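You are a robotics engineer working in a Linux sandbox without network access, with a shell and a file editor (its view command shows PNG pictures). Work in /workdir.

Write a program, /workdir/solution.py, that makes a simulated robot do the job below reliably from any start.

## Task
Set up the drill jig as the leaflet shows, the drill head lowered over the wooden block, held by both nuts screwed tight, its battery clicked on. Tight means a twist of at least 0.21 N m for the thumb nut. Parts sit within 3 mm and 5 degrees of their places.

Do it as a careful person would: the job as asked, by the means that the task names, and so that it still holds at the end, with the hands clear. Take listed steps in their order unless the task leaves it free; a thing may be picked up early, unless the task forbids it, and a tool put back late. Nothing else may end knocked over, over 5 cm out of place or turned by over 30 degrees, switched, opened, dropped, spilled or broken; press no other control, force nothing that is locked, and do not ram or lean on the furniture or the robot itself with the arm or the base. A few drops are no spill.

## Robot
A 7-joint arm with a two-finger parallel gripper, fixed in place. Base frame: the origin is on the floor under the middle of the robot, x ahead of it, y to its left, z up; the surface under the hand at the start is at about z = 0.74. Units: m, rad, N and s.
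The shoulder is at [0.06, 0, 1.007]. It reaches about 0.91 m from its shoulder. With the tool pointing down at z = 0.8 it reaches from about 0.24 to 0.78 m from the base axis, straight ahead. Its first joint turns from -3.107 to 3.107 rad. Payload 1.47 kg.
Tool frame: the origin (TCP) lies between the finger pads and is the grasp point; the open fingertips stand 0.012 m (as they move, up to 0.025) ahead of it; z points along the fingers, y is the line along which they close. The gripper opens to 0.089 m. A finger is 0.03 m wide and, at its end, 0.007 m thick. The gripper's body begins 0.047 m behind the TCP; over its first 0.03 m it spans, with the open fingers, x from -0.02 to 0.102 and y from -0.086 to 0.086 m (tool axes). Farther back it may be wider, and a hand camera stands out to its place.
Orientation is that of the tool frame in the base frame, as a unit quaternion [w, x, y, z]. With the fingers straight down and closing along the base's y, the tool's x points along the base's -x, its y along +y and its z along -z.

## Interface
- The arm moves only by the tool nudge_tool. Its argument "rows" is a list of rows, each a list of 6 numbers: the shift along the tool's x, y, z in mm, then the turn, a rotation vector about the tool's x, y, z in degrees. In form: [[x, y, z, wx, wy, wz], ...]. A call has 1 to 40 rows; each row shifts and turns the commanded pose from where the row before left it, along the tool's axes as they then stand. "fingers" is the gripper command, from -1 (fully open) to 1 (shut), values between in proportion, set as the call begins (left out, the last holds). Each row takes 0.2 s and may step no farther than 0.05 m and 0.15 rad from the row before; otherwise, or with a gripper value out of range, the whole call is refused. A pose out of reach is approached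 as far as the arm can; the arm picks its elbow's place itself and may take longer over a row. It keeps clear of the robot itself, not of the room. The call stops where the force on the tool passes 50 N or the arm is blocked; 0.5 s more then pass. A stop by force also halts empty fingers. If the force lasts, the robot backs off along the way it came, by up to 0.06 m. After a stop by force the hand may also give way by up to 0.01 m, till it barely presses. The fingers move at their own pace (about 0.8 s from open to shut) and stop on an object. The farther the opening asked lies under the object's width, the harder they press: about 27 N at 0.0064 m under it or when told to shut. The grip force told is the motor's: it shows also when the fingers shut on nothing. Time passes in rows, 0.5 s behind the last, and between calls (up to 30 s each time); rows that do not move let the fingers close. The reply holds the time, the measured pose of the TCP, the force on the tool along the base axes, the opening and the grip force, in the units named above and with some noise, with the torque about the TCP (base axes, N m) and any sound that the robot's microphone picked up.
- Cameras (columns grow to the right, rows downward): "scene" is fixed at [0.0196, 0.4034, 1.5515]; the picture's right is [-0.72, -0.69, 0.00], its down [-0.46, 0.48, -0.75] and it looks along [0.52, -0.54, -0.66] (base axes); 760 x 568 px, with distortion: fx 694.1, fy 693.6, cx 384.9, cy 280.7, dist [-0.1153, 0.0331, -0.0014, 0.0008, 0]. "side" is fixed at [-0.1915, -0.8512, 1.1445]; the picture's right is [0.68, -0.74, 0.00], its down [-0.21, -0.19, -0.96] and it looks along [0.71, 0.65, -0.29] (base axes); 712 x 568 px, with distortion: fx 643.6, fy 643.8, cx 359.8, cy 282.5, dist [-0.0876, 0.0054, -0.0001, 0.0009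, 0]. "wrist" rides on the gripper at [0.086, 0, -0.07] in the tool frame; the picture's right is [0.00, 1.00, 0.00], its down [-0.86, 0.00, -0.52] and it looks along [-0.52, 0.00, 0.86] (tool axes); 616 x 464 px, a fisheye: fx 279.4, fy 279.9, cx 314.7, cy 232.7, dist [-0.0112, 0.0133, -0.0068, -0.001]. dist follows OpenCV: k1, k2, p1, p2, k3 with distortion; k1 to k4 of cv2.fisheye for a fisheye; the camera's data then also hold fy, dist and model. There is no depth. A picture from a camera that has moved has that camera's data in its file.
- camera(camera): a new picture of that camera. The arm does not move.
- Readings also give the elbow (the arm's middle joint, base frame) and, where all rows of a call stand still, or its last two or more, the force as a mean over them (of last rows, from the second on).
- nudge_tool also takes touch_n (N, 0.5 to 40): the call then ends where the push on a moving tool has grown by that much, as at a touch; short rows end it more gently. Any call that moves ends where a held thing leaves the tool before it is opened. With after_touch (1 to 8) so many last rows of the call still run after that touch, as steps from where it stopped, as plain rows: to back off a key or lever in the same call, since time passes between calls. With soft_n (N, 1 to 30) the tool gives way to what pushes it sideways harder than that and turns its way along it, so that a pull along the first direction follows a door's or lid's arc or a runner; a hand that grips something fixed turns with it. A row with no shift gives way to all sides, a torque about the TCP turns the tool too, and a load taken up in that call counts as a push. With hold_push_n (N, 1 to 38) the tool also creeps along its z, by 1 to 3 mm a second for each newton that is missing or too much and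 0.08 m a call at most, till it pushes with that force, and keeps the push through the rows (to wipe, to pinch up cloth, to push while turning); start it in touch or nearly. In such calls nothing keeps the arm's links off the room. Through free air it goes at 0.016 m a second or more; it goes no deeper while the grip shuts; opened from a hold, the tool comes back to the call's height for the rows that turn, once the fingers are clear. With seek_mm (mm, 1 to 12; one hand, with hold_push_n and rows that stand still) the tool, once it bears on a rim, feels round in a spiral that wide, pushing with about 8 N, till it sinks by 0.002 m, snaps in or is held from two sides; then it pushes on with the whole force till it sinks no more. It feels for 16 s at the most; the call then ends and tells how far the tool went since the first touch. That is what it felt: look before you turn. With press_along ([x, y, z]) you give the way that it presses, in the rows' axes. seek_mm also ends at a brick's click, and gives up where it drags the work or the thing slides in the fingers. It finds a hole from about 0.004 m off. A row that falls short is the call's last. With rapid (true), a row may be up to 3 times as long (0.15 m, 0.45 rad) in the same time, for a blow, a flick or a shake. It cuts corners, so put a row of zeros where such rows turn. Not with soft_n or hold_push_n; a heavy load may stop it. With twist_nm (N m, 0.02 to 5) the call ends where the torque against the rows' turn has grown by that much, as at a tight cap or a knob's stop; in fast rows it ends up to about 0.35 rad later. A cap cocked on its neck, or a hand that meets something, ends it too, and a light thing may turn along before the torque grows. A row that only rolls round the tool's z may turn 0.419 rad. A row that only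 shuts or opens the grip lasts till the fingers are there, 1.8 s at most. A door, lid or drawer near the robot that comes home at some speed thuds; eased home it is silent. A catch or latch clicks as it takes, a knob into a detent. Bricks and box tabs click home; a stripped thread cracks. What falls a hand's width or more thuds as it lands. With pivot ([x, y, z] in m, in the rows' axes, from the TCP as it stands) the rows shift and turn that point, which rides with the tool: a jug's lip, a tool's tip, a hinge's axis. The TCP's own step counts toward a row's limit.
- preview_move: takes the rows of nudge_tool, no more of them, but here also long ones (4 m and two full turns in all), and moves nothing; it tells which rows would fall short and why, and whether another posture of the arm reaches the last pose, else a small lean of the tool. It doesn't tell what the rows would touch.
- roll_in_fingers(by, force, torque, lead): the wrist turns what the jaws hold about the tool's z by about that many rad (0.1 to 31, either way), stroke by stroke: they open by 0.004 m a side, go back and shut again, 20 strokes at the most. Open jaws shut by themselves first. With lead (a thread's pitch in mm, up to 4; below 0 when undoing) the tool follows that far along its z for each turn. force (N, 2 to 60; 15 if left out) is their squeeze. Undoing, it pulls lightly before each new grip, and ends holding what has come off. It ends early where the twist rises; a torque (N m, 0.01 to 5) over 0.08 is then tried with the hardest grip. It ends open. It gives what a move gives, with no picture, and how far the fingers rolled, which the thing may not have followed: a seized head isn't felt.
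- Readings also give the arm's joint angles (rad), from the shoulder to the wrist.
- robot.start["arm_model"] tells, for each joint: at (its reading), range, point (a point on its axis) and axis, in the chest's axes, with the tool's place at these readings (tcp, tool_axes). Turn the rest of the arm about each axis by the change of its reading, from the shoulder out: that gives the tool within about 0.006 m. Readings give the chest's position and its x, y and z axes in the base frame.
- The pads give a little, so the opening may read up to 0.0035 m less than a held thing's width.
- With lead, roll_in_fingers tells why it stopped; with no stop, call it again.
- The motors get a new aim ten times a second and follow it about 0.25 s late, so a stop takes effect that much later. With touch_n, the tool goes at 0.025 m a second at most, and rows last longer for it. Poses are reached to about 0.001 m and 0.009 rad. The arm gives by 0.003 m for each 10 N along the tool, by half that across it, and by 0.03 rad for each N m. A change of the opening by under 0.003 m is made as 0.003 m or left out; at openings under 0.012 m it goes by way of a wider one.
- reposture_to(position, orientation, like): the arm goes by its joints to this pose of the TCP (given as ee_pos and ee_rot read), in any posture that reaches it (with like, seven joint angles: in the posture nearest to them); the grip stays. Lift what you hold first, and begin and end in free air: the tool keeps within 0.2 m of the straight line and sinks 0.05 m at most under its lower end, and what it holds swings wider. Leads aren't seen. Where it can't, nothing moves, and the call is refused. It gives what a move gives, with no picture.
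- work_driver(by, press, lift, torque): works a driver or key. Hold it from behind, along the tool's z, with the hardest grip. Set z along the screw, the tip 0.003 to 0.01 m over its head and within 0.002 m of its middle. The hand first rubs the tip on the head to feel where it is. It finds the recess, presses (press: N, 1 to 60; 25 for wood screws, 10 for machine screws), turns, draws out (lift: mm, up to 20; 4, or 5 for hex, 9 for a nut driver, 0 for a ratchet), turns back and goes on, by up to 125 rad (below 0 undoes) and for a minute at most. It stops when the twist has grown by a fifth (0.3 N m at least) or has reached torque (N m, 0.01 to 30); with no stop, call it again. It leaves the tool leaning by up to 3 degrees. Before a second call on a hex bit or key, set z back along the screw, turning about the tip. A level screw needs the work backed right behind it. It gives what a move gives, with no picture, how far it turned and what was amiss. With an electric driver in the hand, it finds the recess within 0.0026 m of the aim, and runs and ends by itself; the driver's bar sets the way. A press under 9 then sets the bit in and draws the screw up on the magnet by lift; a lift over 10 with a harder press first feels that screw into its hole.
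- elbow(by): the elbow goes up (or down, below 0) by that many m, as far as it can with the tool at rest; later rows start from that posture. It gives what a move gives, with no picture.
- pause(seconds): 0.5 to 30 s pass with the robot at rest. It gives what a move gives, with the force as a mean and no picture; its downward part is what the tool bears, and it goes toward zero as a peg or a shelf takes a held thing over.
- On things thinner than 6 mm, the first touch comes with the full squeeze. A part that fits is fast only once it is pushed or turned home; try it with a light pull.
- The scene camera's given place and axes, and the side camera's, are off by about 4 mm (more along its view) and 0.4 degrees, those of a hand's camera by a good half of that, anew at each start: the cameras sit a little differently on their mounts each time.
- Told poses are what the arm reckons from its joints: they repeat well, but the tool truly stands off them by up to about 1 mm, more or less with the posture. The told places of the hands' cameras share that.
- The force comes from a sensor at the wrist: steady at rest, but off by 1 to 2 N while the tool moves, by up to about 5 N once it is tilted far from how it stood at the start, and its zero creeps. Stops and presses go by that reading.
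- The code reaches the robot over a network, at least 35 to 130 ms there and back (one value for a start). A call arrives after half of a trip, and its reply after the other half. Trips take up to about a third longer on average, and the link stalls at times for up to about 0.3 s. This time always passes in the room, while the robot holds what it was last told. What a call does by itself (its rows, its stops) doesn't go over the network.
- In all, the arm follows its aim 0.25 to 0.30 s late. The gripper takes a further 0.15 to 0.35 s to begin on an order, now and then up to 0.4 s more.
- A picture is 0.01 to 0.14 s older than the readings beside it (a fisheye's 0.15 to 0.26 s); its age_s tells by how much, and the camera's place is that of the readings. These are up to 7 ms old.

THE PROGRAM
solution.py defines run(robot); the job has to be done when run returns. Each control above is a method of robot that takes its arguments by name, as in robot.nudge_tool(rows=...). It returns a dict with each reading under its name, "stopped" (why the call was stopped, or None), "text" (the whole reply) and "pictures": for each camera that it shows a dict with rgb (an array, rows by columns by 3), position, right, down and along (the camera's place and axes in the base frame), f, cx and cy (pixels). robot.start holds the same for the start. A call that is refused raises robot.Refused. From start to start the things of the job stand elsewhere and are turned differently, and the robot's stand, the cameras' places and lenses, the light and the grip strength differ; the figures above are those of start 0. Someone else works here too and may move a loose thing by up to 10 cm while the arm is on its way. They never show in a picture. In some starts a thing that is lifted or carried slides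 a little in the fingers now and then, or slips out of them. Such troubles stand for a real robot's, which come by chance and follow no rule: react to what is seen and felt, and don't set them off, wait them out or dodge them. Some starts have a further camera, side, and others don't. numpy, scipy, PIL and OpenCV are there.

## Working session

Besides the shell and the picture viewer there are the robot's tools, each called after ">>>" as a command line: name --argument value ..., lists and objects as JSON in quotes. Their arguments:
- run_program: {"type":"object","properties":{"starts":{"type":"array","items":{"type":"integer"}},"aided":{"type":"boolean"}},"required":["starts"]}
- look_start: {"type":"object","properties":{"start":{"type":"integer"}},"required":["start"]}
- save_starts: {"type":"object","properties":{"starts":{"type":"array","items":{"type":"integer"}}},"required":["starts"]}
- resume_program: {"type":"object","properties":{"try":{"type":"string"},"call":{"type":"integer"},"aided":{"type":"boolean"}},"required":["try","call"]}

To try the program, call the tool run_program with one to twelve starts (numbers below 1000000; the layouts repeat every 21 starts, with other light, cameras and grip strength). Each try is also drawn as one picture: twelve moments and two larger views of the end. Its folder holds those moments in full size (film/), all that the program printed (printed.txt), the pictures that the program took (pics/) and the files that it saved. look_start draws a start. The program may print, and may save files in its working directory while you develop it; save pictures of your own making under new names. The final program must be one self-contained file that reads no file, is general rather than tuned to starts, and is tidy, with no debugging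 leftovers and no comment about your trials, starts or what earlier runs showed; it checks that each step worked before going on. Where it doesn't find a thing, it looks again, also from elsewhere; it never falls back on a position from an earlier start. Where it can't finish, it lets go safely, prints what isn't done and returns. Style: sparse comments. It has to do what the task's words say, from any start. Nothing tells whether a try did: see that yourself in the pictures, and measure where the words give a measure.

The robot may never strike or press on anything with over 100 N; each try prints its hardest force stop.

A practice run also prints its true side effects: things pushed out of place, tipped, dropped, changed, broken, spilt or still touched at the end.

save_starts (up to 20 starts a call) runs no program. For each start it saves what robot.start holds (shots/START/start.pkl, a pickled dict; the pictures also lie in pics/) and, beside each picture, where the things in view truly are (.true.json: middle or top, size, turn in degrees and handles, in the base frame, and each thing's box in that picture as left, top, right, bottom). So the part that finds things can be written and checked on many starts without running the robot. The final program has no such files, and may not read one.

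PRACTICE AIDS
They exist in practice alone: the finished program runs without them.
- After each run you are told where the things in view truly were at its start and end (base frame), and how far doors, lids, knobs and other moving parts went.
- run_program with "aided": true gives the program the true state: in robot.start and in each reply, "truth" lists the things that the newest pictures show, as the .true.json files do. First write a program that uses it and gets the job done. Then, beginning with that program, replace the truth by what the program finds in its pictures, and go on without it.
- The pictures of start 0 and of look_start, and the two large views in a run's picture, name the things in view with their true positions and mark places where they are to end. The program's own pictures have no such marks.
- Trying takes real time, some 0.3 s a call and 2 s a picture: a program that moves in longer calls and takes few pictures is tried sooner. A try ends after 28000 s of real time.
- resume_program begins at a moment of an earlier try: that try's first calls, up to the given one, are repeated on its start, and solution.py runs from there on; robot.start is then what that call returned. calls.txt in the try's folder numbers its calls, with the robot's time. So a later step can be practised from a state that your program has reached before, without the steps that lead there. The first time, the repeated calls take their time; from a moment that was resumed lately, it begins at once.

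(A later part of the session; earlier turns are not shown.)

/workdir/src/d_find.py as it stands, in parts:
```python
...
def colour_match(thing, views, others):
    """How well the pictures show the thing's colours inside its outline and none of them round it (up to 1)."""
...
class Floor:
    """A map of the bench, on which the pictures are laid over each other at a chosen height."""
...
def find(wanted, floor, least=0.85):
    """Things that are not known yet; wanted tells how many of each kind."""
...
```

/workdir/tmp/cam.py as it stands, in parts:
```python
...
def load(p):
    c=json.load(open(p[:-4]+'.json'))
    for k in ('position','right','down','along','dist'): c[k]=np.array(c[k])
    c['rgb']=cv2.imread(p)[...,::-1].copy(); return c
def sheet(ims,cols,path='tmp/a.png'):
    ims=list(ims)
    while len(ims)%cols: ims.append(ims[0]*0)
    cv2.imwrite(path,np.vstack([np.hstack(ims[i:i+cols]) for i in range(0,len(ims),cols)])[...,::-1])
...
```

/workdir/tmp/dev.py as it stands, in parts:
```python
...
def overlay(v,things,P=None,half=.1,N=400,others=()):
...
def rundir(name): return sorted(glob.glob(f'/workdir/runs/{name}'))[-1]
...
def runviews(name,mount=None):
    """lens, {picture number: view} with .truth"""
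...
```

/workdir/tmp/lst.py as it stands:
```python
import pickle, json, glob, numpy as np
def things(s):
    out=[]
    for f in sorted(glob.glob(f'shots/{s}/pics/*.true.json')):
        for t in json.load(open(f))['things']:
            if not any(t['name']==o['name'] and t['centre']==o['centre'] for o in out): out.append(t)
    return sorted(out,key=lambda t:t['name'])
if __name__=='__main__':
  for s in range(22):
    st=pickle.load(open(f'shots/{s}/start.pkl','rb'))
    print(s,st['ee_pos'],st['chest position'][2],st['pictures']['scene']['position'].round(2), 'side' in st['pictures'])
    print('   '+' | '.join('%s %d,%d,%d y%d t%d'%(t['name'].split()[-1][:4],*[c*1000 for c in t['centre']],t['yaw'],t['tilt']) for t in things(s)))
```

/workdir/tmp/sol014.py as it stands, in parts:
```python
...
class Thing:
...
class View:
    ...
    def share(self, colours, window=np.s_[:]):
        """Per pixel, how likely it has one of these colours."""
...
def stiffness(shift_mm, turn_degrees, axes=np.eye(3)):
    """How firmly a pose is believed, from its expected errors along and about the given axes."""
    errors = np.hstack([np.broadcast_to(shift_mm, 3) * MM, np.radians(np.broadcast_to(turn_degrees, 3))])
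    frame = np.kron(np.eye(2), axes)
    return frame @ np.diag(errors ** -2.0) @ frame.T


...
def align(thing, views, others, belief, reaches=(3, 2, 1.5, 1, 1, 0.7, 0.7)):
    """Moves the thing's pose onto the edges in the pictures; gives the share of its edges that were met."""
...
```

```bash
cd /workdir && cat src/e_arm.py
```

```text
# ---------------------------------------------------------------- the arm

STILL = [0] * 6
DOWN = np.diag([1.0, -1, -1])


def line(A, B, speed=0.15, rate=35):
    """The poses from A to B, one for each row, at this speed (m/s) and rate (degrees/s)."""
    distance, degrees = gap(A, B)
    count = int(max(distance / speed, degrees / rate) / 0.2) + 1
    return [blend(A, B, s) for s in np.linspace(0, 1, count + 1)[1:]]


class Arm:
    """The robot's controls. T is the measured pose; aim is the commanded one, from which rows count."""

    def __init__(self, robot):
        self.robot, self.chain = robot, Chain(robot.start)
        self.note(robot.start)
        self.aim, self.opening = self.T, OPEN
        self.lens = Lens(robot.start["pictures"]["wrist"], self.T)

    def note(self, reply):
        self.reply, self.stopped = reply, reply.get("stopped") or ""
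        self.T = pose(reply["ee_pos"], Rotation.from_quat(np.roll(reply["ee_rot"], -1)).as_matrix())
        self.q, self.width = np.array(reply["joint angles"]), reply["width"]
        self.touched = "as much as was asked" in self.stopped

    def call(self, control, **arguments):
        try:
            self.note(getattr(self.robot, control)(**arguments))
        except self.robot.Refused as refusal:
            raise Trouble(f"the robot refused a move: {refusal}") from None
        if self.stopped:
            self.aim = self.T

    def follow(self, poses, **options):
        """Goes through the poses, one to a row; tells whether it got to the last without a touch."""
        for first in range(0, len(poses), 40):
            way = [self.aim] + poses[first:first + 40]
            steps = [inv(a) @ b for a, b in zip(way, way[1:])]
            rows = [[*(s[:3, 3] / MM), *np.degrees(rotvec(s[:3, :3]))] for s in steps]
            self.call("nudge_tool", rows=np.round(rows, 4).tolist(), **options)
            if self.touched:
                passed = [blend(a, b, s) for a, b in zip(way, way[1:]) for s in np.linspace(0, 1, 9)]
                self.aim = min(passed, key=lambda T: norm(T[:3, 3] - self.T[:3, 3]))
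                return False
            if self.stopped:
                raise Trouble(self.stopped.split(";")[0])
            if "out of reach" in self.reply["text"] and gap(self.T, way[-1])[0] > 3 * MM:
                self.swing_to(self.T, self.q)
                raise Trouble("the arm fell short of its aim")
            self.aim = way[-1]
        return True

    def move(self, target, speed=0.15, **options):
        return self.follow(line(self.aim, target, speed), **options)

    def feel(self, by, force, speed=0.008):
        """Moves up or down by so much; tells whether this force stopped it."""
        return not self.move(shifted(self.aim, by * Z), speed, touch_n=force)

    def seek(self):
        self.call("nudge_tool", rows=[STILL] * 4, hold_push_n=8, seek_mm=4, press_along=(-self.T[2, :3]).tolist())
        self.aim = self.T

    def swing_to(self, target, q, splits=3):
        """Goes by the joints to this posture, in shorter legs if the robot finds no way."""
        quaternion = np.roll(Rotation.from_matrix(target[:3, :3]).as_quat(), 1)
        try:
            self.call("reposture_to", position=target[:3, 3].tolist(), orientation=quaternion.tolist(), like=q.tolist())
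        except Trouble:
            if not splits:
                raise
            halfway = (self.q + q) / 2
            self.swing_to(self.chain.forward(halfway[None])[0][0], halfway, splits - 1)
            self.swing_to(target, q, splits - 1)
        if self.stopped:
            raise Trouble(self.stopped.split(";")[0])
        self.aim = target

    def set_opening(self, width):
        if width != self.opening:
            self.call("nudge_tool", rows=[STILL] * 2, fingers=float(np.clip(1 - 2 * width / OPEN, -1, 1)))
            self.opening = width

    def roll(self, by, **options):
        """Turns what stands between the fingers; gives how far they rolled."""
        self.call("roll_in_fingers", by=by, **options)
        self.aim, self.opening = self.T, self.width
        return self.reply["fingers rolled"]

    def rest(self):
        """Waits a moment; gives the upward force on the tool."""
        self.call("pause", seconds=0.5)
        return self.reply.get("mean force", self.reply["ft_force"])[2]

    def look(self):
        self.rest()
        picture = self.robot.camera(camera="wrist")["pictures"]["wrist"]
        return View(self.lens, picture, self.T[:3, 3], self.width)


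# ---------------------------------------------------------------- room to move

@functools.cache
def hand_points(width_mm):
    """Test points on the hand, and the room that each needs."""
    parts = [(apply(T, piece.skin(pitch * MM)), need * MM) for piece, T, pitch, need in hand_pieces(width_mm * MM)]
    return np.vstack([p for p, _ in parts]), np.hstack([np.full(len(p), need) for p, need in parts])


def carried(poses, points):
    return points @ poses[:, :3, :3].transpose(0, 2, 1) + poses[:, None, :3, 3]


def room(points, need, things, floor=-np.inf, far=0.03):
    """For each row of points, the least room to spare."""
    spare = np.minimum((points[..., 2] - floor - need).min(1), far)
    low, high = points.min(1), points.max(1)
    reach = far + np.max(need)
    for thing in things:
        near = norm(np.clip(thing.p, low, high) - thing.p) < thing.shape.radius + reach
        if near.any():
            spare[near] = np.minimum(spare[near], (thing.distance(points[near], reach) - need).min(1))
    return spare


def hand_room(poses, width, things, floor=-np.inf, stride=1):
    points, need = hand_points(round(width / MM))
    return room(carried(np.array(poses), points[::stride]), need[::stride], things, floor)


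def tip_height(T, width):
    """How high the lowest corner of the fingertips is over the bench."""
    x, y, z, height = T[:, 2].T
    return height + z * fingertip(width) - np.abs(x) * 15.5 * MM - np.abs(y) * (width / 2 + 7 * MM) - BENCH


def part_room(poses, shape, things, floor=-np.inf):
    return room(carried(np.array(poses), shape.skin[::2]), 0, things, floor)


# The forearm as balls: how far back from the wrist joint, how far aside along that joint's axis, radius (mm).
FOREARM = np.array([(0, 20, 44), (0, -20, 44), (0, -62, 46), (30, -60, 40), (60, -58, 40), (85, -45, 42), (110, -30, 43),
                    (60, 0, 42), (135, 0, 48), (165, 0, 48), (200, 0, 48), (240, 0, 52), (290, 0, 90)]) * MM


def link_room(chain, q, things):
    _, joints, axes = chain.forward(q)
    balls = joints[:, None, 5] - FOREARM[:, :1] * axes[:, None, 4] + FOREARM[:, 1:2] * axes[:, None, 5]
    return room(balls, FOREARM[:, 2] + 4 * MM, things, BENCH)


def postures(chain, T, things):
    """Joint angles for rows of tool poses, with the elbow swung aside if it must be, and which of them will do."""
    q, reached = chain.solve(T)
    free = link_room(chain, q, things) > 0
    for swivel, roll in itertools.product((0.4, -0.4, 0.9, -0.9), (0, 1, -1)):
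        blocked = np.flatnonzero(reached & ~free)
        if not len(blocked):
            break
        other, fine = chain.solve(T[blocked], chain.upright_seed(T[blocked], swivel, roll))
        q[blocked], free[blocked] = other, fine & (link_room(chain, other, things) > 0)
    return q, reached & free


def awkwardness(chain, q):
    """Grows as joints near their ends and as the arm stretches out or swings its elbow aside."""
    slack = np.minimum(q - chain.low, chain.high - q).min(1)
    return np.maximum(0.6 - slack, 0) * 2 + np.maximum(0.9 - q[:, 3], 0) * 2 + np.abs(q[:, 2]) + np.maximum(0.3 - np.abs(q[:, 5]), 0)


# ---------------------------------------------------------------- grasps

# Faces to pinch: closing axis, width, their span across that axis and along z, the depth worth having (mm).
FIT_GRIPS = {
    "pin": [(Y, 14, (0, 0), (-12, 20), 20)],
    "sleeve": [(Y, 21.6, (0, 0), (19, 49.5), 22)],
    "washer": [(Y, 23, (0, 0), (-2.5, 2.5), 4.6)],
    "nut": [(Y, 29.6, (0, 0), (-2.4, 8), 10.4)],
    "board": [(Y, 50, (-16, 16), (-6, 6), 11)],
    "block": [(Y, 50, (-16, 16), (-9, 9), 15)],
    "battery": [(Y, 42, (-19, 19), (-17, 17), 22), (X, 40, (-20, 20), (-17, 17), 22)],
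    "head": [(X, 50, (-23, 23), (11, 67), 36)],
}
# Further faces, good only for setting a part down elsewhere, and for sliding the heavy head along the bench.
GRIPS = {
    "fit": {},
    "fetch": {"board": [(Y, 50, (s * 18, s * 50), (-6, 6), 11) for s in BOTH],
              "block": [(Y, 50, (s * 18, s * 50), (-9, 9), 15) for s in BOTH],
              "sleeve": [(Y, 21.6, (0, 0), (-15, 15), 22)]},
    "slide": {"head": [(X, 28, (0, 0), (-20, -7), 20), (X, 18, (0, 0), (-36, -20), 20)]
              + [(Z, 18, (x - 14, x + 14), (-15, 15), 22) for x in (-78, -50, 50, 78)]},
}
STEEPEST = 68


def face_points(face):
    """The middle between the two faces, points on each as counted from there, and how many make an ample grip."""
    axis, width, across, along, worth = face
    flat = lattice((min(across), along[0]), (max(across), along[1]), worth / 14).reshape(-1, 2)
    ample = np.sum((flat[:, 1] > along[1] - worth - 0.01) & (np.abs(flat[:, 0] - np.mean(across)) < 14.5))
    points = flat @ np.array([X, Y] if axis[2] else [np.cross(axis, Z), Z]) + 2 * axis[2] * Z
    return points.mean(0), np.array([points - points.mean(0) + s * width / 2 * axis for s in BOTH]), ample


def pinches(face, closing):
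    """Tool poses that pinch the faces along this closing line, each with the pose once they lie flat, and its cost."""
    axis, width, _, _, worth = face
    middle, points, ample = face_points(face)
    upward = Y if axis[2] else Z
    askew = angle(axis, closing)
    pitches = np.arange(-180, 180, 7.5)
    for pitch in pitches if askew else np.union1d(pitches, [-25, -20, -12, -10, -5, 5, 10, 12, 20, 25]):
        z = turn(axis, pitch) @ -upward
        square = np.stack([np.cross(axis, z), axis, z], 1)
        R = swing(axis, closing) @ square
        x, _, ahead = np.moveaxis(points @ R, -1, 0)
        for aside in (0, -6, 6, -11, 11):
            on_pad = np.abs(x - aside) < 14.5
            first = np.where(on_pad, ahead, 99).min(1).max()
            for share in (0.4, 0.55, 0.7, 0.82, 0.92, 1.0, 1.15, 1.3, 1.5):
                depth = first + worth * share
                held = np.sum(on_pad & (ahead < depth) & (ahead > depth - 40), 1).min() / ample
                if held > 0.3:
                    tcp = np.array([aside * MM, 0, depth * MM - fingertip(width * MM)])
                    cost = 3 * abs(1 - held) + abs(aside) / 10 + abs(share - 1.1) / 3 + askew / 10
                    yield pose(middle * MM + R @ tcp, R), pose(middle * MM + square @ tcp, square), cost


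class Grasps:
    """All the ways to take a kind of part, in the part's frame; a family differs only by the part's symmetry."""

    def __init__(self, kind, purpose):
        rows = []
        for number, face in enumerate(FIT_GRIPS[kind] + GRIPS[purpose].get(kind, [])):
            axis, width = face[:2]
            across = [a for a in ([X] if kind in ROUND else np.eye(3)) if not a @ axis and purpose != "fit"]
            for closing in [axis] + [turn(a, s * by) @ axis for a in across for s in BOTH for by in (7, 14, 24)]:
                rows += [(G, H, width * MM, cost + (number >= len(FIT_GRIPS[kind]))) for G, H, cost in pinches(face, closing)]
        spins = np.array([pose(R=turn(Z, s)) for s in range(0, 360, 10 if kind in ROUND else 180)])
        G, H, widths, costs = map(np.array, zip(*rows))
        self.approach, self.hold = ((spins @ poses[:, None]).reshape(-1, 4, 4) for poses in (G, H))
        self.widths, self.costs, self.families = (np.repeat(a, len(spins)) for a in (widths, costs, np.arange(len(G))))


grasps = functools.lru_cache(4)(Grasps)


class Transfer:
    """A way to take a thing to a goal: the grasp, the openings before and after, and the arm's postures."""

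    def __init__(self, approach, hold, width, opening, q, family):
        self.approach, self.hold, self.width = approach, hold, width
        self.opening, self.q, self.family = opening, q, family
        self.purpose = self.goal = self.goal_q = self.release = None


def rising(T, height):
    return [shifted(T, h * Z) for h in np.linspace(0, height, int(height / 0.012) + 2)]


def batches(indices, size):
    return np.array_split(indices, len(indices) // size + 1) if len(indices) else []


class Planner:
    def __init__(self, chain, thing, others, failed):
        self.chain, self.thing, self.others, self.failed = chain, thing, others, failed

    def picks(self, purpose, allowed=None):
        """Grasps that can be taken where the thing lies, best first."""
        options = grasps(self.thing.kind, purpose)
        T, widths = self.thing.T @ options.approach, options.widths
        lean = angle(T[:, :3, 2], -Z)
        tipped = np.abs(T[:, 2, 1] - options.hold[:, :3, 1] @ self.thing.T[2, :3])
        spare = np.minimum(self.chain.spare_reach(T), self.chain.spare_reach(shifted(T, 0.04 * Z)))
        usable = (lean < STEEPEST) & (tip_height(T, widths) > 0.4 * MM) & (spare > 5 * MM) & (tipped < 0.27)
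        if allowed:
            usable &= allowed(options.hold)
        if purpose == "fit":
            lean += 2 * np.maximum(angle(options.hold[:, :3, 2], -Z) - 40, 0)
        facing = angle(T[:, :2, 0], T[:, :2, 3] - self.chain.shoulder[:2])
        costs = options.costs + lean / 25 + 3 * tipped + (facing / 180) ** 3 * 0.3 + np.maximum(0.025 - spare, 0) * 60
        for F in self.failed:
            alike = np.abs(T[:, :3, 1] @ F[:3, 1]) * (T[:, :3, 2] @ F[:3, 2]).clip(0)
            costs += 2 * alike ** 8 * np.exp(-norm(T[:, :3, 3] - F[:3, 3]) / 0.02)
        for many in batches(np.flatnonzero(usable)[np.argsort(costs[usable])][:20000], 400):
            for width in np.unique(widths[many]):
                some = many[widths[many] == width]
                for few in batches(some[hand_room(T[some], width, self.others, BENCH, 17) > 0], 60):
                    for _, i, opening, q in sorted(self.free_picks(few, T, width), key=lambda f: f[0] + costs[f[1]]):
                        yield Transfer(options.approach[i], options.hold[i], width, opening, q, options.families[i])

    def free_picks(self, batch, T, width):
        batch = batch[hand_room(T[batch], width, self.others, BENCH) > 0]
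        for slack in np.minimum(np.array([16, 28, 40, 10, 6]) * MM, OPEN - width):
            if not len(batch):
                break
            spare = hand_room(T[batch], width + slack, self.others)
            fits = (spare > 0) & (hand_room(T[batch], width + slack, [], BENCH) > 0)
            fits &= hand_room(T[batch], width + slack, [self.thing]) > 1.5 * MM
            if fits.any():
                q, reached = postures(self.chain, T[batch[fits]], self.others)
                extra = awkwardness(self.chain, q) + np.maximum(1 - spare[fits] / 0.006, 0) + max(0.016 - slack, 0) * 60
                yield from ((e, i, width + slack, a) for e, i, a, ok in zip(extra, batch[fits], q, reached) if ok)
            batch = batch[~fits]

    def nips(self):
        """Shallow grasps for a thing that is barely in reach or hemmed in, best first."""
        faces = FIT_GRIPS[self.thing.kind] + GRIPS["fetch"].get(self.thing.kind, [])
        searches = [self.nip(*choice) for choice in itertools.product(faces, (0, 180), (-25, 25), (-0.5, 0.5))]
        for rounds, keep in ((5, 6), (7, 3), (16, 3)):
            found = sorted(((*list(itertools.islice(s, rounds))[-1], s) for s in searches), key=lambda f: -f[0])[:keep]
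            searches = [search for _, _, search in found]
        return [way for margin, way, _ in found if margin > 0]

    def nip(self, face, roll, aside, swivel):
        """Ever better grasps on these faces, each with the smallest of its margins (mm)."""
        thing, chain, (axis, width, _, _, worth) = self.thing, self.chain, face
        middle, points, _ = face_points(face)
        opening, tip = (width + 22) * MM, fingertip(width * MM) / MM
        rng = np.random.default_rng(len(self.failed))
        mean = np.array([heading(thing.p - chain.shoulder) + aside, 0, -42, 0, 0, -tip, swivel])
        scatter = np.diag([15, 10, 15, 10, 3, 6, 0.4]) ** 2
        while True:
            tries = rng.multivariate_normal(mean, scatter, 300)
            R = thing.T[:3, :3].T @ Rotation.from_euler("ZXY", tries[:, :3], degrees=True).as_matrix() @ DOWN @ turn(Z, roll)
            G = np.tile(np.eye(4), (len(R), 1, 1))
            G[:, :3, :3], G[:, :3, 3] = R, (middle + (R @ tries[:, 3:6, None])[..., 0]) * MM
            T = thing.T @ G
            if thing.kind in ROUND:
                R = spin(np.radians(90 - heading(R[:, :, 1]))[:, None] * Z) @ R
            x, _, z = np.moveaxis(points @ R[:, None] - tries[:, None, None, 3:6], -1, 0)
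            depth = np.minimum(15 - np.abs(x), tip - z).max(2).min(1) * min(1, 10 / worth)
            askew = 90 - np.abs(90 - angle(R[:, :, 1], axis))
            margins = np.min([depth - 2.2, chain.spare_reach(T) / MM - 3, (25 - askew) / 2, 9 - np.abs(tries[:, 4]),
                              STEEPEST - angle(T[:, :3, 2], -Z), 4 * (tip_height(T, width * MM) / MM - 1)], 0)
            best = np.argsort(-margins)[:150]
            q, reached = chain.solve(T[best], chain.upright_seed(T[best], tries[best, 6]))
            margins = np.min([margins[best], hand_room(T[best], opening, self.others, BENCH - 2 * MM) / MM,
                              hand_room(T[best], opening, [thing]) / MM - 1, link_room(chain, q, self.others) / MM,
                              12 - 10 * np.abs(q[:, 2])], 0) - 10 * ~reached
            order = np.argsort(-margins)[:25]
            i, steps = best[order[0]], tries[best[order]] - mean
            mean, scatter = mean + steps.mean(0), steps.T @ steps / len(steps) + 1e-4 * np.eye(7)
            hold = G[i] @ pose(-tries[i, 4] * MM * Y)
            yield margins.max(), Transfer(G[i], hold, width * MM, opening, q[order[0]], (face[1:], roll, aside, swivel))

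    def is_free(self, poses):
        """Whether the thing gets through these poses without pushing into its neighbours."""
        now = part_room([self.thing.T], self.thing.shape, self.others)[0]
        return part_room(poses, self.thing.shape, self.others).min() > min(now - MM, 2 * MM)

    def can_approach(self, way):
        above = rising(self.thing.T @ way.approach, 0.1)
        return hand_room(above, way.opening, self.others + [self.thing]).min() > 0

    def place(self, way, goals, lift):
        """Completes the transfer with the best of the goals that its hold can serve."""
        T = goals @ way.hold
        usable = (angle(T[:, :3, 2], -Z) < STEEPEST) & (self.chain.spare_reach(T) > 0.01)
        if usable.any():
            usable[usable] = hand_room(T[usable], way.width, self.others, BENCH) > 0
        if not usable.any():
            return False
        goals, T = goals[usable], T[usable]
        q, reached = postures(self.chain, T, self.others)
        high, reached_high = self.chain.solve(shifted(T, lift * Z), q)
        reached &= reached_high
        tight = np.maximum(1 - hand_room(shifted(T, 4 * MM * Z), way.width + 8 * MM, self.others) / 0.006, 0)
        costs = awkwardness(self.chain, q) + awkwardness(self.chain, high) + tight + np.abs(q[:, 6]) / 30
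        for i in np.flatnonzero(reached)[np.argsort(costs[reached])][:8]:
            around = self.others + [Thing(self.thing.kind, goals[i])]
            for slack in (16 * MM, 8 * MM):
                if hand_room(rising(T[i], lift), way.width + slack, around).min() > 0:
                    way.goal, way.goal_q, way.release = goals[i], q[i], way.width + slack
                    return True
        return False

    def carry(self, purpose, goal_sets, lift, allowed=None):
        """A transfer through the air to a goal from the first set that will do."""
        hopeless = set()
        ups = np.unique(np.round(np.vstack(goal_sets)[:, 2, :3], 3), axis=0)

        def suits(holds):
            return (angle(holds[:, None, :3, 2], -ups) < STEEPEST).any(1) & (allowed(holds) if allowed else True)

        for way in self.nips() if purpose == "nip" else self.picks(purpose, suits):
            if way.family in hopeless or not self.can_approach(way):
                continue
            if not self.is_free(rising(self.thing.T @ way.approach @ inv(way.hold), 0.1)[purpose == "fit":]):
                continue
            if any(self.place(way, goals, lift) for goals in goal_sets):
                way.purpose = purpose
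                return way
            hopeless.add(way.family)
            if len(hopeless) > 120:
                break
        return None

    def slide(self):
        """A way to pull the thing along the bench to where it lies nearer and more freely."""
        thing, best = self.thing, (np.inf, None)
        body = max(thing.shape.pieces, key=lambda piece: piece.half.prod()).centre

        def hardship(poses):
            spots = carried(poses, body[None])[:, 0]
            free = np.min([other.distance(spots + 0.03 * Z, 0.07) for other in self.others], 0)
            return np.maximum(norm(spots[:, :2] - self.chain.shoulder[:2]), 0.68) - free

        for way in itertools.islice(filter(self.can_approach, self.picks("slide")), 0, 120, 3):
            T = thing.T @ way.approach
            if not self.is_free([T @ inv(way.hold)]):
                continue
            moves = list(itertools.product(range(0, 360, 20), (0.04, 0.08, 0.12, 0.16, 0.2), range(-60, 61, 20)))
            ends = np.array([pose(T[:3, 3] + turn(Z, b) @ X * far, turn(Z, yaw) @ T[:3, :3]) for b, far, yaw in moves])
            costs = hardship(ends @ inv(way.hold)) + np.abs(moves) @ [0, 0.05, 1e-4]
            good = (costs < min(best[0], hardship(thing.T[None])[0]) - 0.015) & (self.chain.spare_reach(ends) > 0.01)
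            for i in np.flatnonzero(good)[np.argsort(costs[good])]:
                path = np.array(line(T, ends[i], 0.05, 25))
                if self.is_free(path @ inv(way.hold)) and hand_room(path, way.width + 0.012, self.others, stride=3).min() > 0:
                    q, reached = self.chain.solve(path, way.q)
                    if reached.all() and link_room(self.chain, q, self.others).min() > 0 and self.place(
                            way, ends[i][None] @ inv(way.hold), 0.05):
                        way.purpose, best = "slide", (costs[i], way)
                        break
        return best[1]
```

```bash
cd /workdir && cat tmp/dev.py tmp/ksim.py tmp/sub.py; sed -n '/^2[0-4][0-9]\//p' runs/016_start27/log.txt | cut -c1-220
```

```text
import sys,pickle,glob,json,time,os
sys.path.insert(0,'/workdir/tmp')
for f in sorted(glob.glob('/workdir/src/*.py')): exec(compile(open(f).read(),f,'exec'))
import cam
from lst import things as true_things
np.set_printoptions(precision=2,suppress=True,linewidth=200)
STARTS=[0,1,3,4,5,7,9,10,12,15,17,20]
KIND={'waste board':'board','wooden block':'block','stop pin':'pin','depth sleeve':'sleeve','thick washer':'washer','small drill head':'head','thumb nut':'nut','battery pack':'battery'}
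def tool_of(r):
    q=r['ee_rot']; return pose(r['ee_pos'],Rotation.from_quat(q[1:]+q[:1]).as_matrix())
def survey(s):
    st=pickle.load(open(f'/workdir/shots/{s}/start.pkl','rb')); L=pickle.load(open(f'/workdir/runs/008_start{s}/log.pkl','rb'))
    lens=Lens(st['pictures']['wrist'],tool_of(st)); V=[View(lens,c,r['ee_pos'],r['width']) for r,c,_ in L]; lens.learn_bench(V[:6])
    return lens,V,L
def true_jig(s):
    o=np.mean([t['centre'] for t in true_things(s%21) if 'sleeve' in t['name']],0)-[.08,.35,0]
    return pose([o[0],o[1],.756],turn(Z,-90))
def true_world(s):
    J=true_jig(s); W=[Thing('jig',J)]
    for k,d in (('stand',(75,-255)),('tray',(-15,-260)),('sleeve rack',(80,350)),('pin rack',(80,220))): W.append(Thing(k,shifted(J,np.array([*d,-16])*MM)))
    for t in true_things(s%21):
        th=Thing(KIND[t['name']],pose(t['centre'],turn(Z,t['yaw'])@turn(X,t['tilt']))); th.tilt=t['tilt']; W.append(th)
    return W
def overlay(v,things,P=None,half=.1,N=400,others=()):
    if P is None: k=1; c=np.array([308,232]); im=v.image.copy(); sz=(616,464)
    else:
        c=v.pixels(np.asarray(P,float)); k=N/2/(half/v.pixel_size(P)); sz=(N,N)
        im=cv2.warpAffine(v.image,np.array([[k,0,N/2-k*c[0]],[0,k,N/2-k*c[1]]]),sz,flags=cv2.INTER_CUBIC)
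    im=(255*(im.clip(0,255)/255.)**0.7).astype('uint8')
    for t in things:
        for a in (v.outline(t,[o for o in others if o is not t],pitch=min(2.5,5/k))[1]-c)*k+np.array(sz)/2: cv2.circle(im,(int(round(a[0])),int(round(a[1]))),0,(0,255,255),-1)
    return im
SC = np.array([1000] * 3 + [57.3] * 3)
def runlog(name):
    return pickle.load(open(rundir(name)+'/log.pkl','rb'))
def rundir(name): return sorted(glob.glob(f'/workdir/runs/{name}'))[-1]
def withpic(name,k,r):
    f=sorted(glob.glob(rundir(name)+'/pics/*_wrist.png'),key=lambda f:int(os.path.basename(f).split('_')[0]))[k]
    return {**r,'pictures':{'wrist':{**r['pictures']['wrist'],'rgb':cv2.imread(f)[...,::-1].copy()}}}
STD={'time_s','ee_pos','ee_rot','ft_force','torque','width','grip_force','joint angles','elbow','chest position','chest axes','text','pictures','truth','mean force',"joints allow a turn about the tool's z of"}
def calls(name,a,b):
    st,L=runlog(name); T=tool_of(st); t=0
    for i,(n,k,r) in enumerate(L,1):
        if n=='camera' or isinstance(r,str): continue
        A=T
        for row in k.get('rows',[]): A=A@pose(np.array(row[:3])*MM,spin(np.radians(row[3:])))
        if n=='reposture_to': A=tool_of(dict(ee_pos=k['position'],ee_rot=k['orientation']))
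        N=tool_of(r)
        if a<=i<=b: print(i,n[:5],len(k.get('rows',[])),'%.1fs'%(r['time_s']-t),{x:np.round(y,2).tolist() for x,y in k.items() if x not in('rows','position','orientation','like','seconds')},'ask',(twist(T,A)*SC)[:3].round(1),'err',(twist(A,N)*SC).round(1),'F',np.round(r.get('mean force',r['ft_force']),1),'w%.1f'%(r['width']*1000),'Mz',r['torque'][2],{x:str(y)[:110] for x,y in r.items() if x not in STD and y is not None and not x.startswith('stopped in')} or '')
        T=N; t=r['time_s']
def runviews(name,mount=None):
    """lens, {picture number: view} with .truth"""
    st,L=runlog(name); st=withpic(name,0,st); lens=Lens(st['pictures']['wrist'],tool_of(st)); V={}; last=st
    for i,(n,k,r) in enumerate(L,1):
        if isinstance(r,str): continue
        if n!='camera': last=r; continue
        j=len(V)+1; V[j]=View(lens,withpic(name,j,r)['pictures']['wrist'],np.array(last['ee_pos']),last['width']); V[j].truth=r.get('truth',[]); V[j].width=last['width']; V[j].call=i
    lens.learn_bench([V[j] for j in range(1,7)])
    l=open(rundir(name)+'/log.txt').read(); m=np.array(re.search(r'mount \[(.*?)\]',l).group(1).split(),float)/SC
    lens.mount=twisted(lens.told,m); return lens,V
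def truth_thing(v,kind,near=None):
    t=min((t for t in v.truth if KIND.get(t['name'])==kind),key=lambda t:norm(t['centre']-(v.tool[:3,3] if near is None else near)))
    return Thing(kind,pose(t['centre'],turn(Z,t['yaw'])@turn(X,t['tilt'])))
import re
def topview(W,c,half,N=400,hand=None):
    im=np.full((N,N,3),235,np.uint8); k=N/2/half
    px=lambda p:np.rint(np.stack([N/2-(p[...,1]-c[1])*k,N/2-(p[...,0]-c[0])*k],-1)).astype(np.int32)
    col=dict(grey=(120,120,120),blue=(70,110,200),brass=(220,180,40),brown=(120,70,40),wood=(220,190,140),red=(200,30,30),orange=(240,120,20))
    P=[(apply(t.T,p.skin(.004)),col[p.colour]) for t in W for p in t.shape.pieces]
    for s,cl in sorted(P,key=lambda p:p[0][:,2].max()):
        h=cv2.convexHull(px(s)); cv2.fillConvexPoly(im,h,cl); cv2.polylines(im,[h],True,(0,0,0))
    for r in (.724,.8,.87): cv2.circle(im,tuple(map(int,px(np.array([.06,0,0])))),int(r*k),(255,0,0))
    cv2.line(im,tuple(map(int,px(np.array([.06,0,0])))),(N//2,N//2),(0,160,0))
    if hand is not None:
        for p,T,_,_ in hand_pieces(hand[1]): cv2.polylines(im,[cv2.convexHull(px(apply(hand[0]@T,p.skin(.01))))],True,(255,0,255))
    return im
def best_world(s):
    W=true_world(s); f=f'/workdir/tmp/world{s}.pkl'
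    W[4].T=shifted(W[0].T,np.array([70,215,-16])*MM)
    if os.path.exists(f):
        for k,T in pickle.load(open(f,'rb')):
            if k=='leaflet': W.append(Thing(k,T))
            for w in W:
                if w.kind==k and getattr(w,'tilt',0) and norm(w.p-T[:3,3])<.006: w.T=pose(w.p,T[:3,:3])
    else: W.append(Thing('leaflet',pose([.91,0,.74],turn(Z,-90))@LEAN))
    for w in W:
        if w.kind=='washer' and not w.tilt: w.T[2,3]+=.0005
    return W
"""kinematic dry run of the planning layer"""
from dev import *
OUT=[]
def log(*a):
    if a[0]=='pick': OUT.append(a[1][:3]+{'fit':'','fetch':'F','slide':'S','nip':'N'}[a[2]]+':'+'/'.join(re.findall(r'\d+',a[3])).replace('0/0/0','-'))
    if a[0]=='TROUBLE':
        OUT.append('<%s>'%a[1])
        if os.environ.get('RAISE'): raise a[1]
err=snapshot=lambda t:None
align=lambda *a,**k:1
colour_match=lambda *a:1
fit_in_hand=log_held=lambda *a:None
class KArm:
    def __init__(s,st):
        s.chain=Chain(st); s.T=s.aim=tool_of(st); s.q=np.array(st['joint angles']); s.width=OPEN; s.lens=Lens(st['pictures']['wrist'],s.T); s.reply={'ft_force':0,'fingers rolled':0}; s.touched=False; s.stopped='rose to the torque'
    def follow(s,P,**k):
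        for T in P[2::3]+P[-1:]:
            q,ok=s.chain.solve(T[None],s.q)
            if not ok[0]: raise Trouble('short')
            if abs(q[0]-s.q).max()>.5: OUT.append('JUMP%s%s'%(s.q.round(1),q[0].round(1)))
            s.q=q[0]; s.T=s.aim=T
        return True
    move=Arm.move; feel=Arm.feel
    def swing_to(s,T,q): s.T=s.aim=T; s.q=q
    def set_opening(s,w): s.width=w or s.job.last.width
    def look(s): return None
    def rest(s): pass
    def call(s,*a,**k): pass
Arm=KArm
import dev
vars(dev).update({k:globals()[k] for k in 'Arm log err snapshot align colour_match fit_in_hand log_held'.split()})
class KJob(Job):
    def recheck(s,*a): pass
    def click(s,*a): return True
    def is_seated(s,*a,**k): return True
    def inspect(s,thing): thing.T=resting(thing); s.look_round(thing.p, thing.p[2] - BENCH + 0.19, 0.07, (100, -100)); return [1]
    def pick(s,thing,way):
        s.last=way
        if way.purpose!='fit': OUT.append('[sp%.0f l%.0f %s]'%(s.chain.spare_reach((thing.T@way.approach)[None])[0]*1e3,link_room(s.chain,way.q[None],s.things)[0]*1e3,way.q.round(1)))
        if way.purpose!='fit': IMS.append(cam.label(topview(s.things,thing.p,.25,330,(thing.T@way.approach,way.opening)),'%s %s'%(s.name,way.purpose)))
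        super().pick(thing,way)
IMS=[]
def dry(s,W,only=None):
    st=pickle.load(open(f'/workdir/shots/{s}/start.pkl','rb')); j=KJob(st); j.arm.job=j; j.name=s; j.things+=W; j.jig=W[0]
    g=lattice((.2,-.8,.74),(.95,.55,.74),.01).reshape(-1,3); j.bare=g,np.min([g[:,0]-.19,g[:,1]+.81,.56-g[:,1]],0)
    OUT.clear(); j.look_everywhere(False)
    for seat in j.seats:
        t0=time.time()
        if only and seat.kind not in only:
            t=j.loose([seat.kind])[0]; t.T=j.jig.T@seat.T; t.fitted=True; seat.thing=t; continue
        try: j.fit(seat)
        except Trouble as e:
            if os.environ.get('RAISE'): raise
            OUT[-7:]=['FAIL']; t=j.held or j.loose([seat.kind])[0]
            if j.held: j.things.append(t); j.held=None
            t.T=j.jig.T@seat.T; t.fitted=True; seat.thing=t; j.arm.swing_to(tool_of(st),np.array(st['joint angles']))
        if time.time()-t0>12: OUT.append('(%.0fs)'%(time.time()-t0))
    print(s,*[o for o in OUT if not o.endswith(':-') and o[3:]!=':10/10/0'],flush=True)
if __name__=='__main__':
    for s in map(int,sys.argv[1:]): dry(s,best_world(s),os.environ.get('ONLY'))
    if IMS: cam.sheet(IMS,4,'/workdir/tmp/k%s.png'%sys.argv[1])
def sub(f,*pairs):
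    f=__import__('glob').glob(f'/workdir/src/{f}*.py')[0] if len(f)==1 else f
    s=open(f).read()
    for a,b in pairs:
        assert s.count(a)==1,(f,s.count(a),a)
        s=s.replace(a,b)
    open(f,'w').write(s)
def cut(f,start,end,new):
    """replace from start marker up to (not including) end marker"""
    f=__import__('glob').glob(f'/workdir/src/{f}*.py')[0] if len(f)==1 else f
    s=open(f).read(); assert s.count(start)==1,(f,s.count(start),start)
    a=s.index(start); b=s.index(end,a+len(start)) if end else len(s)
    open(f,'w').write(s[:a]+new+s[b:])
203/42/351s inspect head 1.33 [-0.01 -0.08  0.19  0.06  0.11 -0.11] err [ 0.1 -0.1 -0.2]
206/43/357s pick head fetch lean 7 pitch 90 askew 7 0.49 [ 0.02 -0.24 -0.35  0.   -0.01 -0.05] err [ 0.1 -0.3 -0.3]
209/43/365s   width 50.0 [-0.9, 0.5, 2.8] [-0.63  0.26  0.95 -0.06  0.4   0.06]
214/43/375s   down True [ 0.03 -0.5  17.87  0.19  0.17  0.13] [0.2, -0.1, -5.2]
223/45/385s inspect head 1.38 [ 0.95  0.69 -1.01 -0.14 -0.26  0.09] err [ 0.   0.1 -0.8]
226/46/390s GONE head [411.   230.15 762.98] [ 0.   0.1 -0. ]
226/46/390s search head []
226/46/390s pick head fit lean 45 pitch 45 askew 0 0.44 [-0.6  -0.5  -0.21 -0.08  0.17 -0.12] err [-0.6 -0.4 -0.2]
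226/46/390s TROUBLE the head has moved
235/49/405s search head [(array([410.81, 229.98, 762.78]), 1.39, array([-0.2, -0. , -0.2]))]
241/51/417s inspect head 1.38 [ 0.2   0.17 -0.22  0.03 -0.07  0.24] err [ 0.   0.1 -0.4]
244/52/422s GONE head [411.01 230.14 762.99] [ 0.   0.1 -0. ]
244/52/422s search head []
244/52/422s pick head fit lean 45 pitch 45 askew 0 0.48 [-0.47 -0.59 -0.17 -0.09  0.26 -0.13] err [-0.5 -0.4 -0.2]
244/52/422s TROUBLE the head has moved
```

```bash
cd /workdir && export OMP_NUM_THREADS=1 OPENBLAS_NUM_THREADS=1 && cat > tmp/g27.py <<'E'
from dev import *
lens,V=runviews('016_start27')
S=pickle.load(open(rundir('016_start27')+'/snaps.pkl','rb'))
W=[Thing(k,T) for k,T,f in S[1][2]]
ims=[]
fl=Floor([V[44],V[45]],W,np.array([.2,0]),np.array([.6,.45]),.003)
h=find({'head':1},fl)[0]
for j in (44,45,46):
    v=V[j]; seen=Thing('head',h.T)
    e=align(seen,[v],W,stiffness(.7,1.5),(2,1.5,1,1)); print(j,e,colour_match(seen,[v],W))
    ims.append(overlay(v,[h],h.p,.13,450,W))
v=V[46]
for c in ('grey','orange','bench'):
    ims.append(cv2.resize((v.share([c])*255).astype('uint8')[...,None].repeat(3,2),(450,450)))
print(h.shape.colours)
cam.sheet(ims,3,'tmp/o.png')
E
python3 tmp/g27.py
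```

```text
44 0.6247178700275973 0.9323734690842348
45 0.6745880747297491 0.9228666196915226
46 0.5155436947904277 0.10723149600937765
['grey']
```

View /workdir/tmp/o.png

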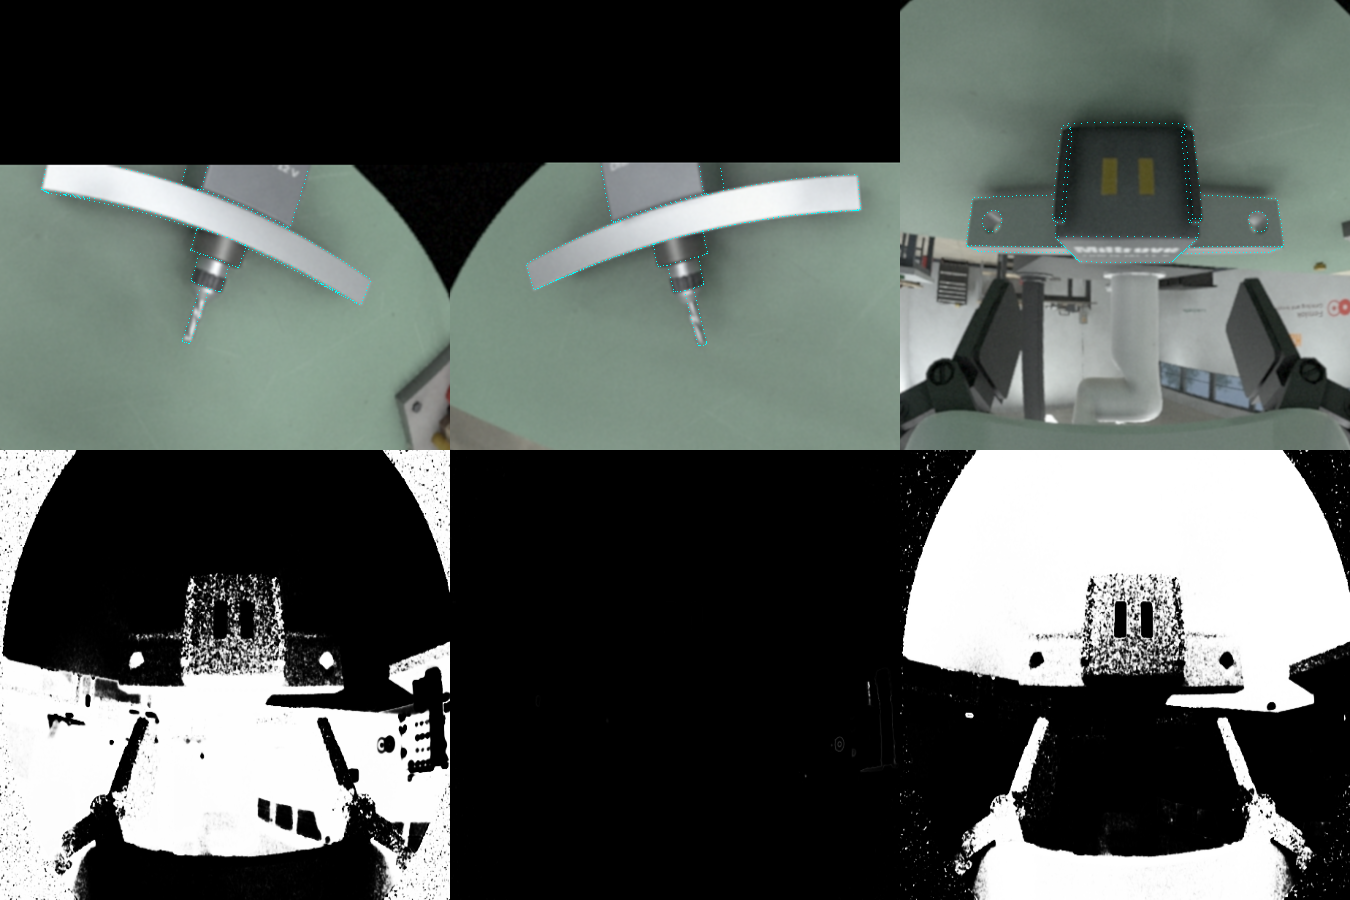

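```bash
cd /workdir && sed -n '/^4[1-9][0-9]\//p;/^5[0-9][0-9]\//p' runs/016_start24/log.txt | cut -c1-200; echo; sed -n '/^3[89][0-9]\//p;/^4[0-9][0-9]\//p' runs/016_start33/log.txt | cut -c1-200; cat tmp/held.py
```

```text
417/81/1006s inspect battery 1.08 [-0.08 -0.1  -0.   -0.    0.01  0.01] err [-0.8 -0.8 -0.3]
420/82/1010s pick battery fit lean 23 pitch 23 askew 0 0.36 [ 0.25 -0.28  0.06  0.02 -0.03 -0.43] err [-0.5 -1.  -0.2]
423/82/1016s   width 39.9 [0.2, -0.2, 0.8] [ 0.1  -0.09  0.42 -0.03  0.13 -0.2 ]
426/82/1020s STOP reposture_to the held thing left the tool; the commanded pose is now the measured one
426/82/1020s TROUBLE the held thing left the tool
437/85/1031s search battery [(array([ 788.85, -294.76,  757.31]), 1.21, array([-0.1,  0.2,  0.3]))]
443/87/1038s inspect battery 1.07 [ 0.23 -0.43 -0.48 -0.02  0.01 -0.25] err [ 0.1 -0.2 -0.2]
446/88/1042s pick battery fit lean 23 pitch 23 askew 0 0.43 [-0.32 -0.28 -0.04  0.02  0.02 -0.1 ] err [-0.2 -0.5 -0.2]
449/88/1048s   width 39.9 [-0.5, -0.2, 0.9] [ 0.58  0.3   0.38 -0.05 -0.09  0.12]
454/89/1054s   held err [-0.6 -0.  -0.8]
454/89/1054s   SLID battery [-0.53 -0.03  0.97  0.   10.7  -0.08] prior err [-0.6 -0.  -0.8] err [-1.1 -0.1  0.2]
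454/89/1054s TROUBLE the battery sits too badly in the fingers
458/89/1062s   down True [ 0.15 -0.1  24.46 -0.24  0.16  0.04] [0.0, 0.1, 1.0]
467/91/1073s inspect battery 1.33 [ 1.08  0.34 -4.17  0.25 -0.15 -0.14] err [ 0.2  0.2 -0.1]
470/92/1078s pick battery fit lean 0 pitch 0 askew 0 0.54 [ 0.18 -0.15 -0.06  0.11 -0.02 -0.22] err [ 0.4  0.  -0.1]
473/92/1084s   width 39.9 [-0.4, -0.1, 1.0] [-0.16  0.3  -0.17 -0.05  0.17 -0.12]
477/92/1089s STOP reposture_to the held thing left the tool; the commanded pose is now the measured one
477/92/1089s SOUND heard thud
477/92/1089s TROUBLE the held thing left the tool
489/95/1101s search battery [(array([ 407.26, -185.14,  764.15]), 1.73, array([ 0.3, -0.1,  7.1]))]
495/97/1107s inspect battery 1.1 [-0.98 -0.22 -6.43  1.16 -5.52  0.33] err [-0.7 -0.4  0.7]
498/98/1111s pick battery fit lean 0 pitch 0 askew 0 0.43 [ 0.33  0.08 -0.12  0.05 -0.09 -0.12] err [-0.4 -0.3  0.6]
501/98/1117s   width 39.9 [-0.4, -0.1, 1.2] [-0.08 -0.4  -0.09  0.08 -0.02  0.03]
508/99/1124s   held err [ 0.1 -0.4  0.2]
508/99/1124s   SLID battery [ 0.5  -0.1   4.96  0.03  9.97  0.02] prior err [ 0.1 -0.4  0.2] err [ 0.6 -0.5  5.2]
508/99/1124s TROUBLE the battery sits too badly in the fingers
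513/99/1132s   down True [ 0.06 -0.19 29.4  -0.12 -0.13  0.21] [-0.5, 0.3, 0.9]
522/101/1141s inspect battery 1.1 [ 0.24 -0.08 -8.03  0.14  0.15 -0.17] err [-0.7 -0.3  1.1]
525/102/1145s pick battery fit lean 0 pitch 0 askew 0 0.41 [ 0.91  0.09  0.02  0.02 -0.04  0.36] err [ 0.2 -0.2  1.1]
528/102/1151s   width 39.9 [-0.6, 0.1, 1.2] [-0.13  0.1   0.21  0.2  -0.09  0.17]
534/103/1157s   held err [ 0.1 -0.6  1.4]
537/103/1162s   down True [ 0.28 -0.26  3.05 -0.12  0.16 -0.19] [-0.3, 0.5, 1.2]
538/103/1166s SOUND heard snap
538/103/1166s   press True [ 0.68 -0.26  1.55 -0.12 -0.3  -0.3 ] [0.0, 0.3, 0.6]
540/103/1168s   pull 1.0 0.0 0.42 1.7
542/103/1169s   pull 2.0 0.0 0.42 4.65
547/104/1174s   seated 1.56 [ 0.08 -0.31  0.07 -1.17 -1.26 -0.32] -true [-0.6  0.5 -0.6] [1.56 1.26 1.07]
549/104/1180s cpu 191.93

384/72/941s inspect battery 1.07 [-0.6  -0.34 -0.29 -1.63  0.87 -0.48] err [-0.8 -0.2  0.7]
387/73/946s pick battery fit lean 22 pitch 23 askew 0 0.32 [ 0.19 -0.11  0.04 -0.02  0.04 -0.55] err [-0.6 -0.3  0.8]
390/73/953s   width 40.0 [1.3, 0.9, 1.5] [ 0.34  0.17  0.4   0.26 -0.05  0.1 ]
396/74/962s   held err [-0.8  0.   1.1]
396/74/962s   SLID battery [-1.1   0.01 -0.27  0.04 11.86  0.18] prior err [-0.8  0.   1.1] err [-1.9  0.   0.8]
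396/74/962s TROUBLE the battery sits too badly in the fingers
401/74/972s   down True [ 0.39 -0.85 24.47  0.08  0.04 -0.13] [1.2, -0.6, 2.7]
410/76/984s inspect battery 1.26 [ 0.85  0.63 -2.1  -0.81 -0.38 -0.98] err [-0.8 -0.2  2.1]
413/77/989s pick battery fit lean 1 pitch 0 askew 0 0.5 [ 1.43  0.69  0.14  0.11 -0.12  0.12] err [0.7 0.5 2.2]
416/77/996s   width 40.0 [0.0, 0.5, 0.6] [ 0.08  0.71  0.4  -0.06  0.3  -0.06]
423/78/1005s   held err [-0.  -0.3  2.6]
426/78/1011s   down True [ 0.37 -0.26  3.75 -0.1  -0.09  0.11] [0.2, 0.5, 1.0]
427/78/1014s SOUND heard snap
427/78/1014s   press True [ 0.97  0.04  2.35 -0.21 -0.55  0.22] [-2.3, 1.1, 0.9]
429/78/1016s   pull 1.0 0.0 -0.7 1.65
431/78/1018s   pull 2.0 -0.1 -0.7 4.65
436/79/1023s   seated 1.54 [ 0.63 -0.03  0.78 -0.58 -1.07  0.08] -true [-0.9  0.2 -0.4] [1.54 1.31 0.99]
438/79/1029s cpu 153.42
from dev import *
S={}
for name in sys.argv[1:]:
    lens,V=runviews(name)
    for pic,kind,T,O in pickle.load(open(rundir(name)+'/held.pkl','rb')):
        if name=='014_start22' and (kind=='battery' or pic==55): continue
        v=V[pic]; O=[Thing(*o) for o in O]
        try: tr=truth_thing(v,kind,T[:3,3])
        except ValueError: continue
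        pads=v.tool@pose(.012*Z)
        for case,P in (('as is',T),('3mm',shifted(T,.003*Z)),('7mm z',shifted(T,-.007*v.tool[:3,2])),('10deg',pads@pose(R=turn(Y,10*(-1)**pic))@inv(pads)@T)):
            s=fit_in_hand(Thing(kind,P),v,O); F=P if s is None else s
            S.setdefault(kind,{}).setdefault(case,[]).append('%s%.0f/%.0f'%('' if s is None else '*',norm(F[:3,3]-tr.p)*1e3,gap(F,T)[1]))
for k in S: print(k,*['| %s: %s'%(c,' '.join(x)) for c,x in S[k].items()])
```

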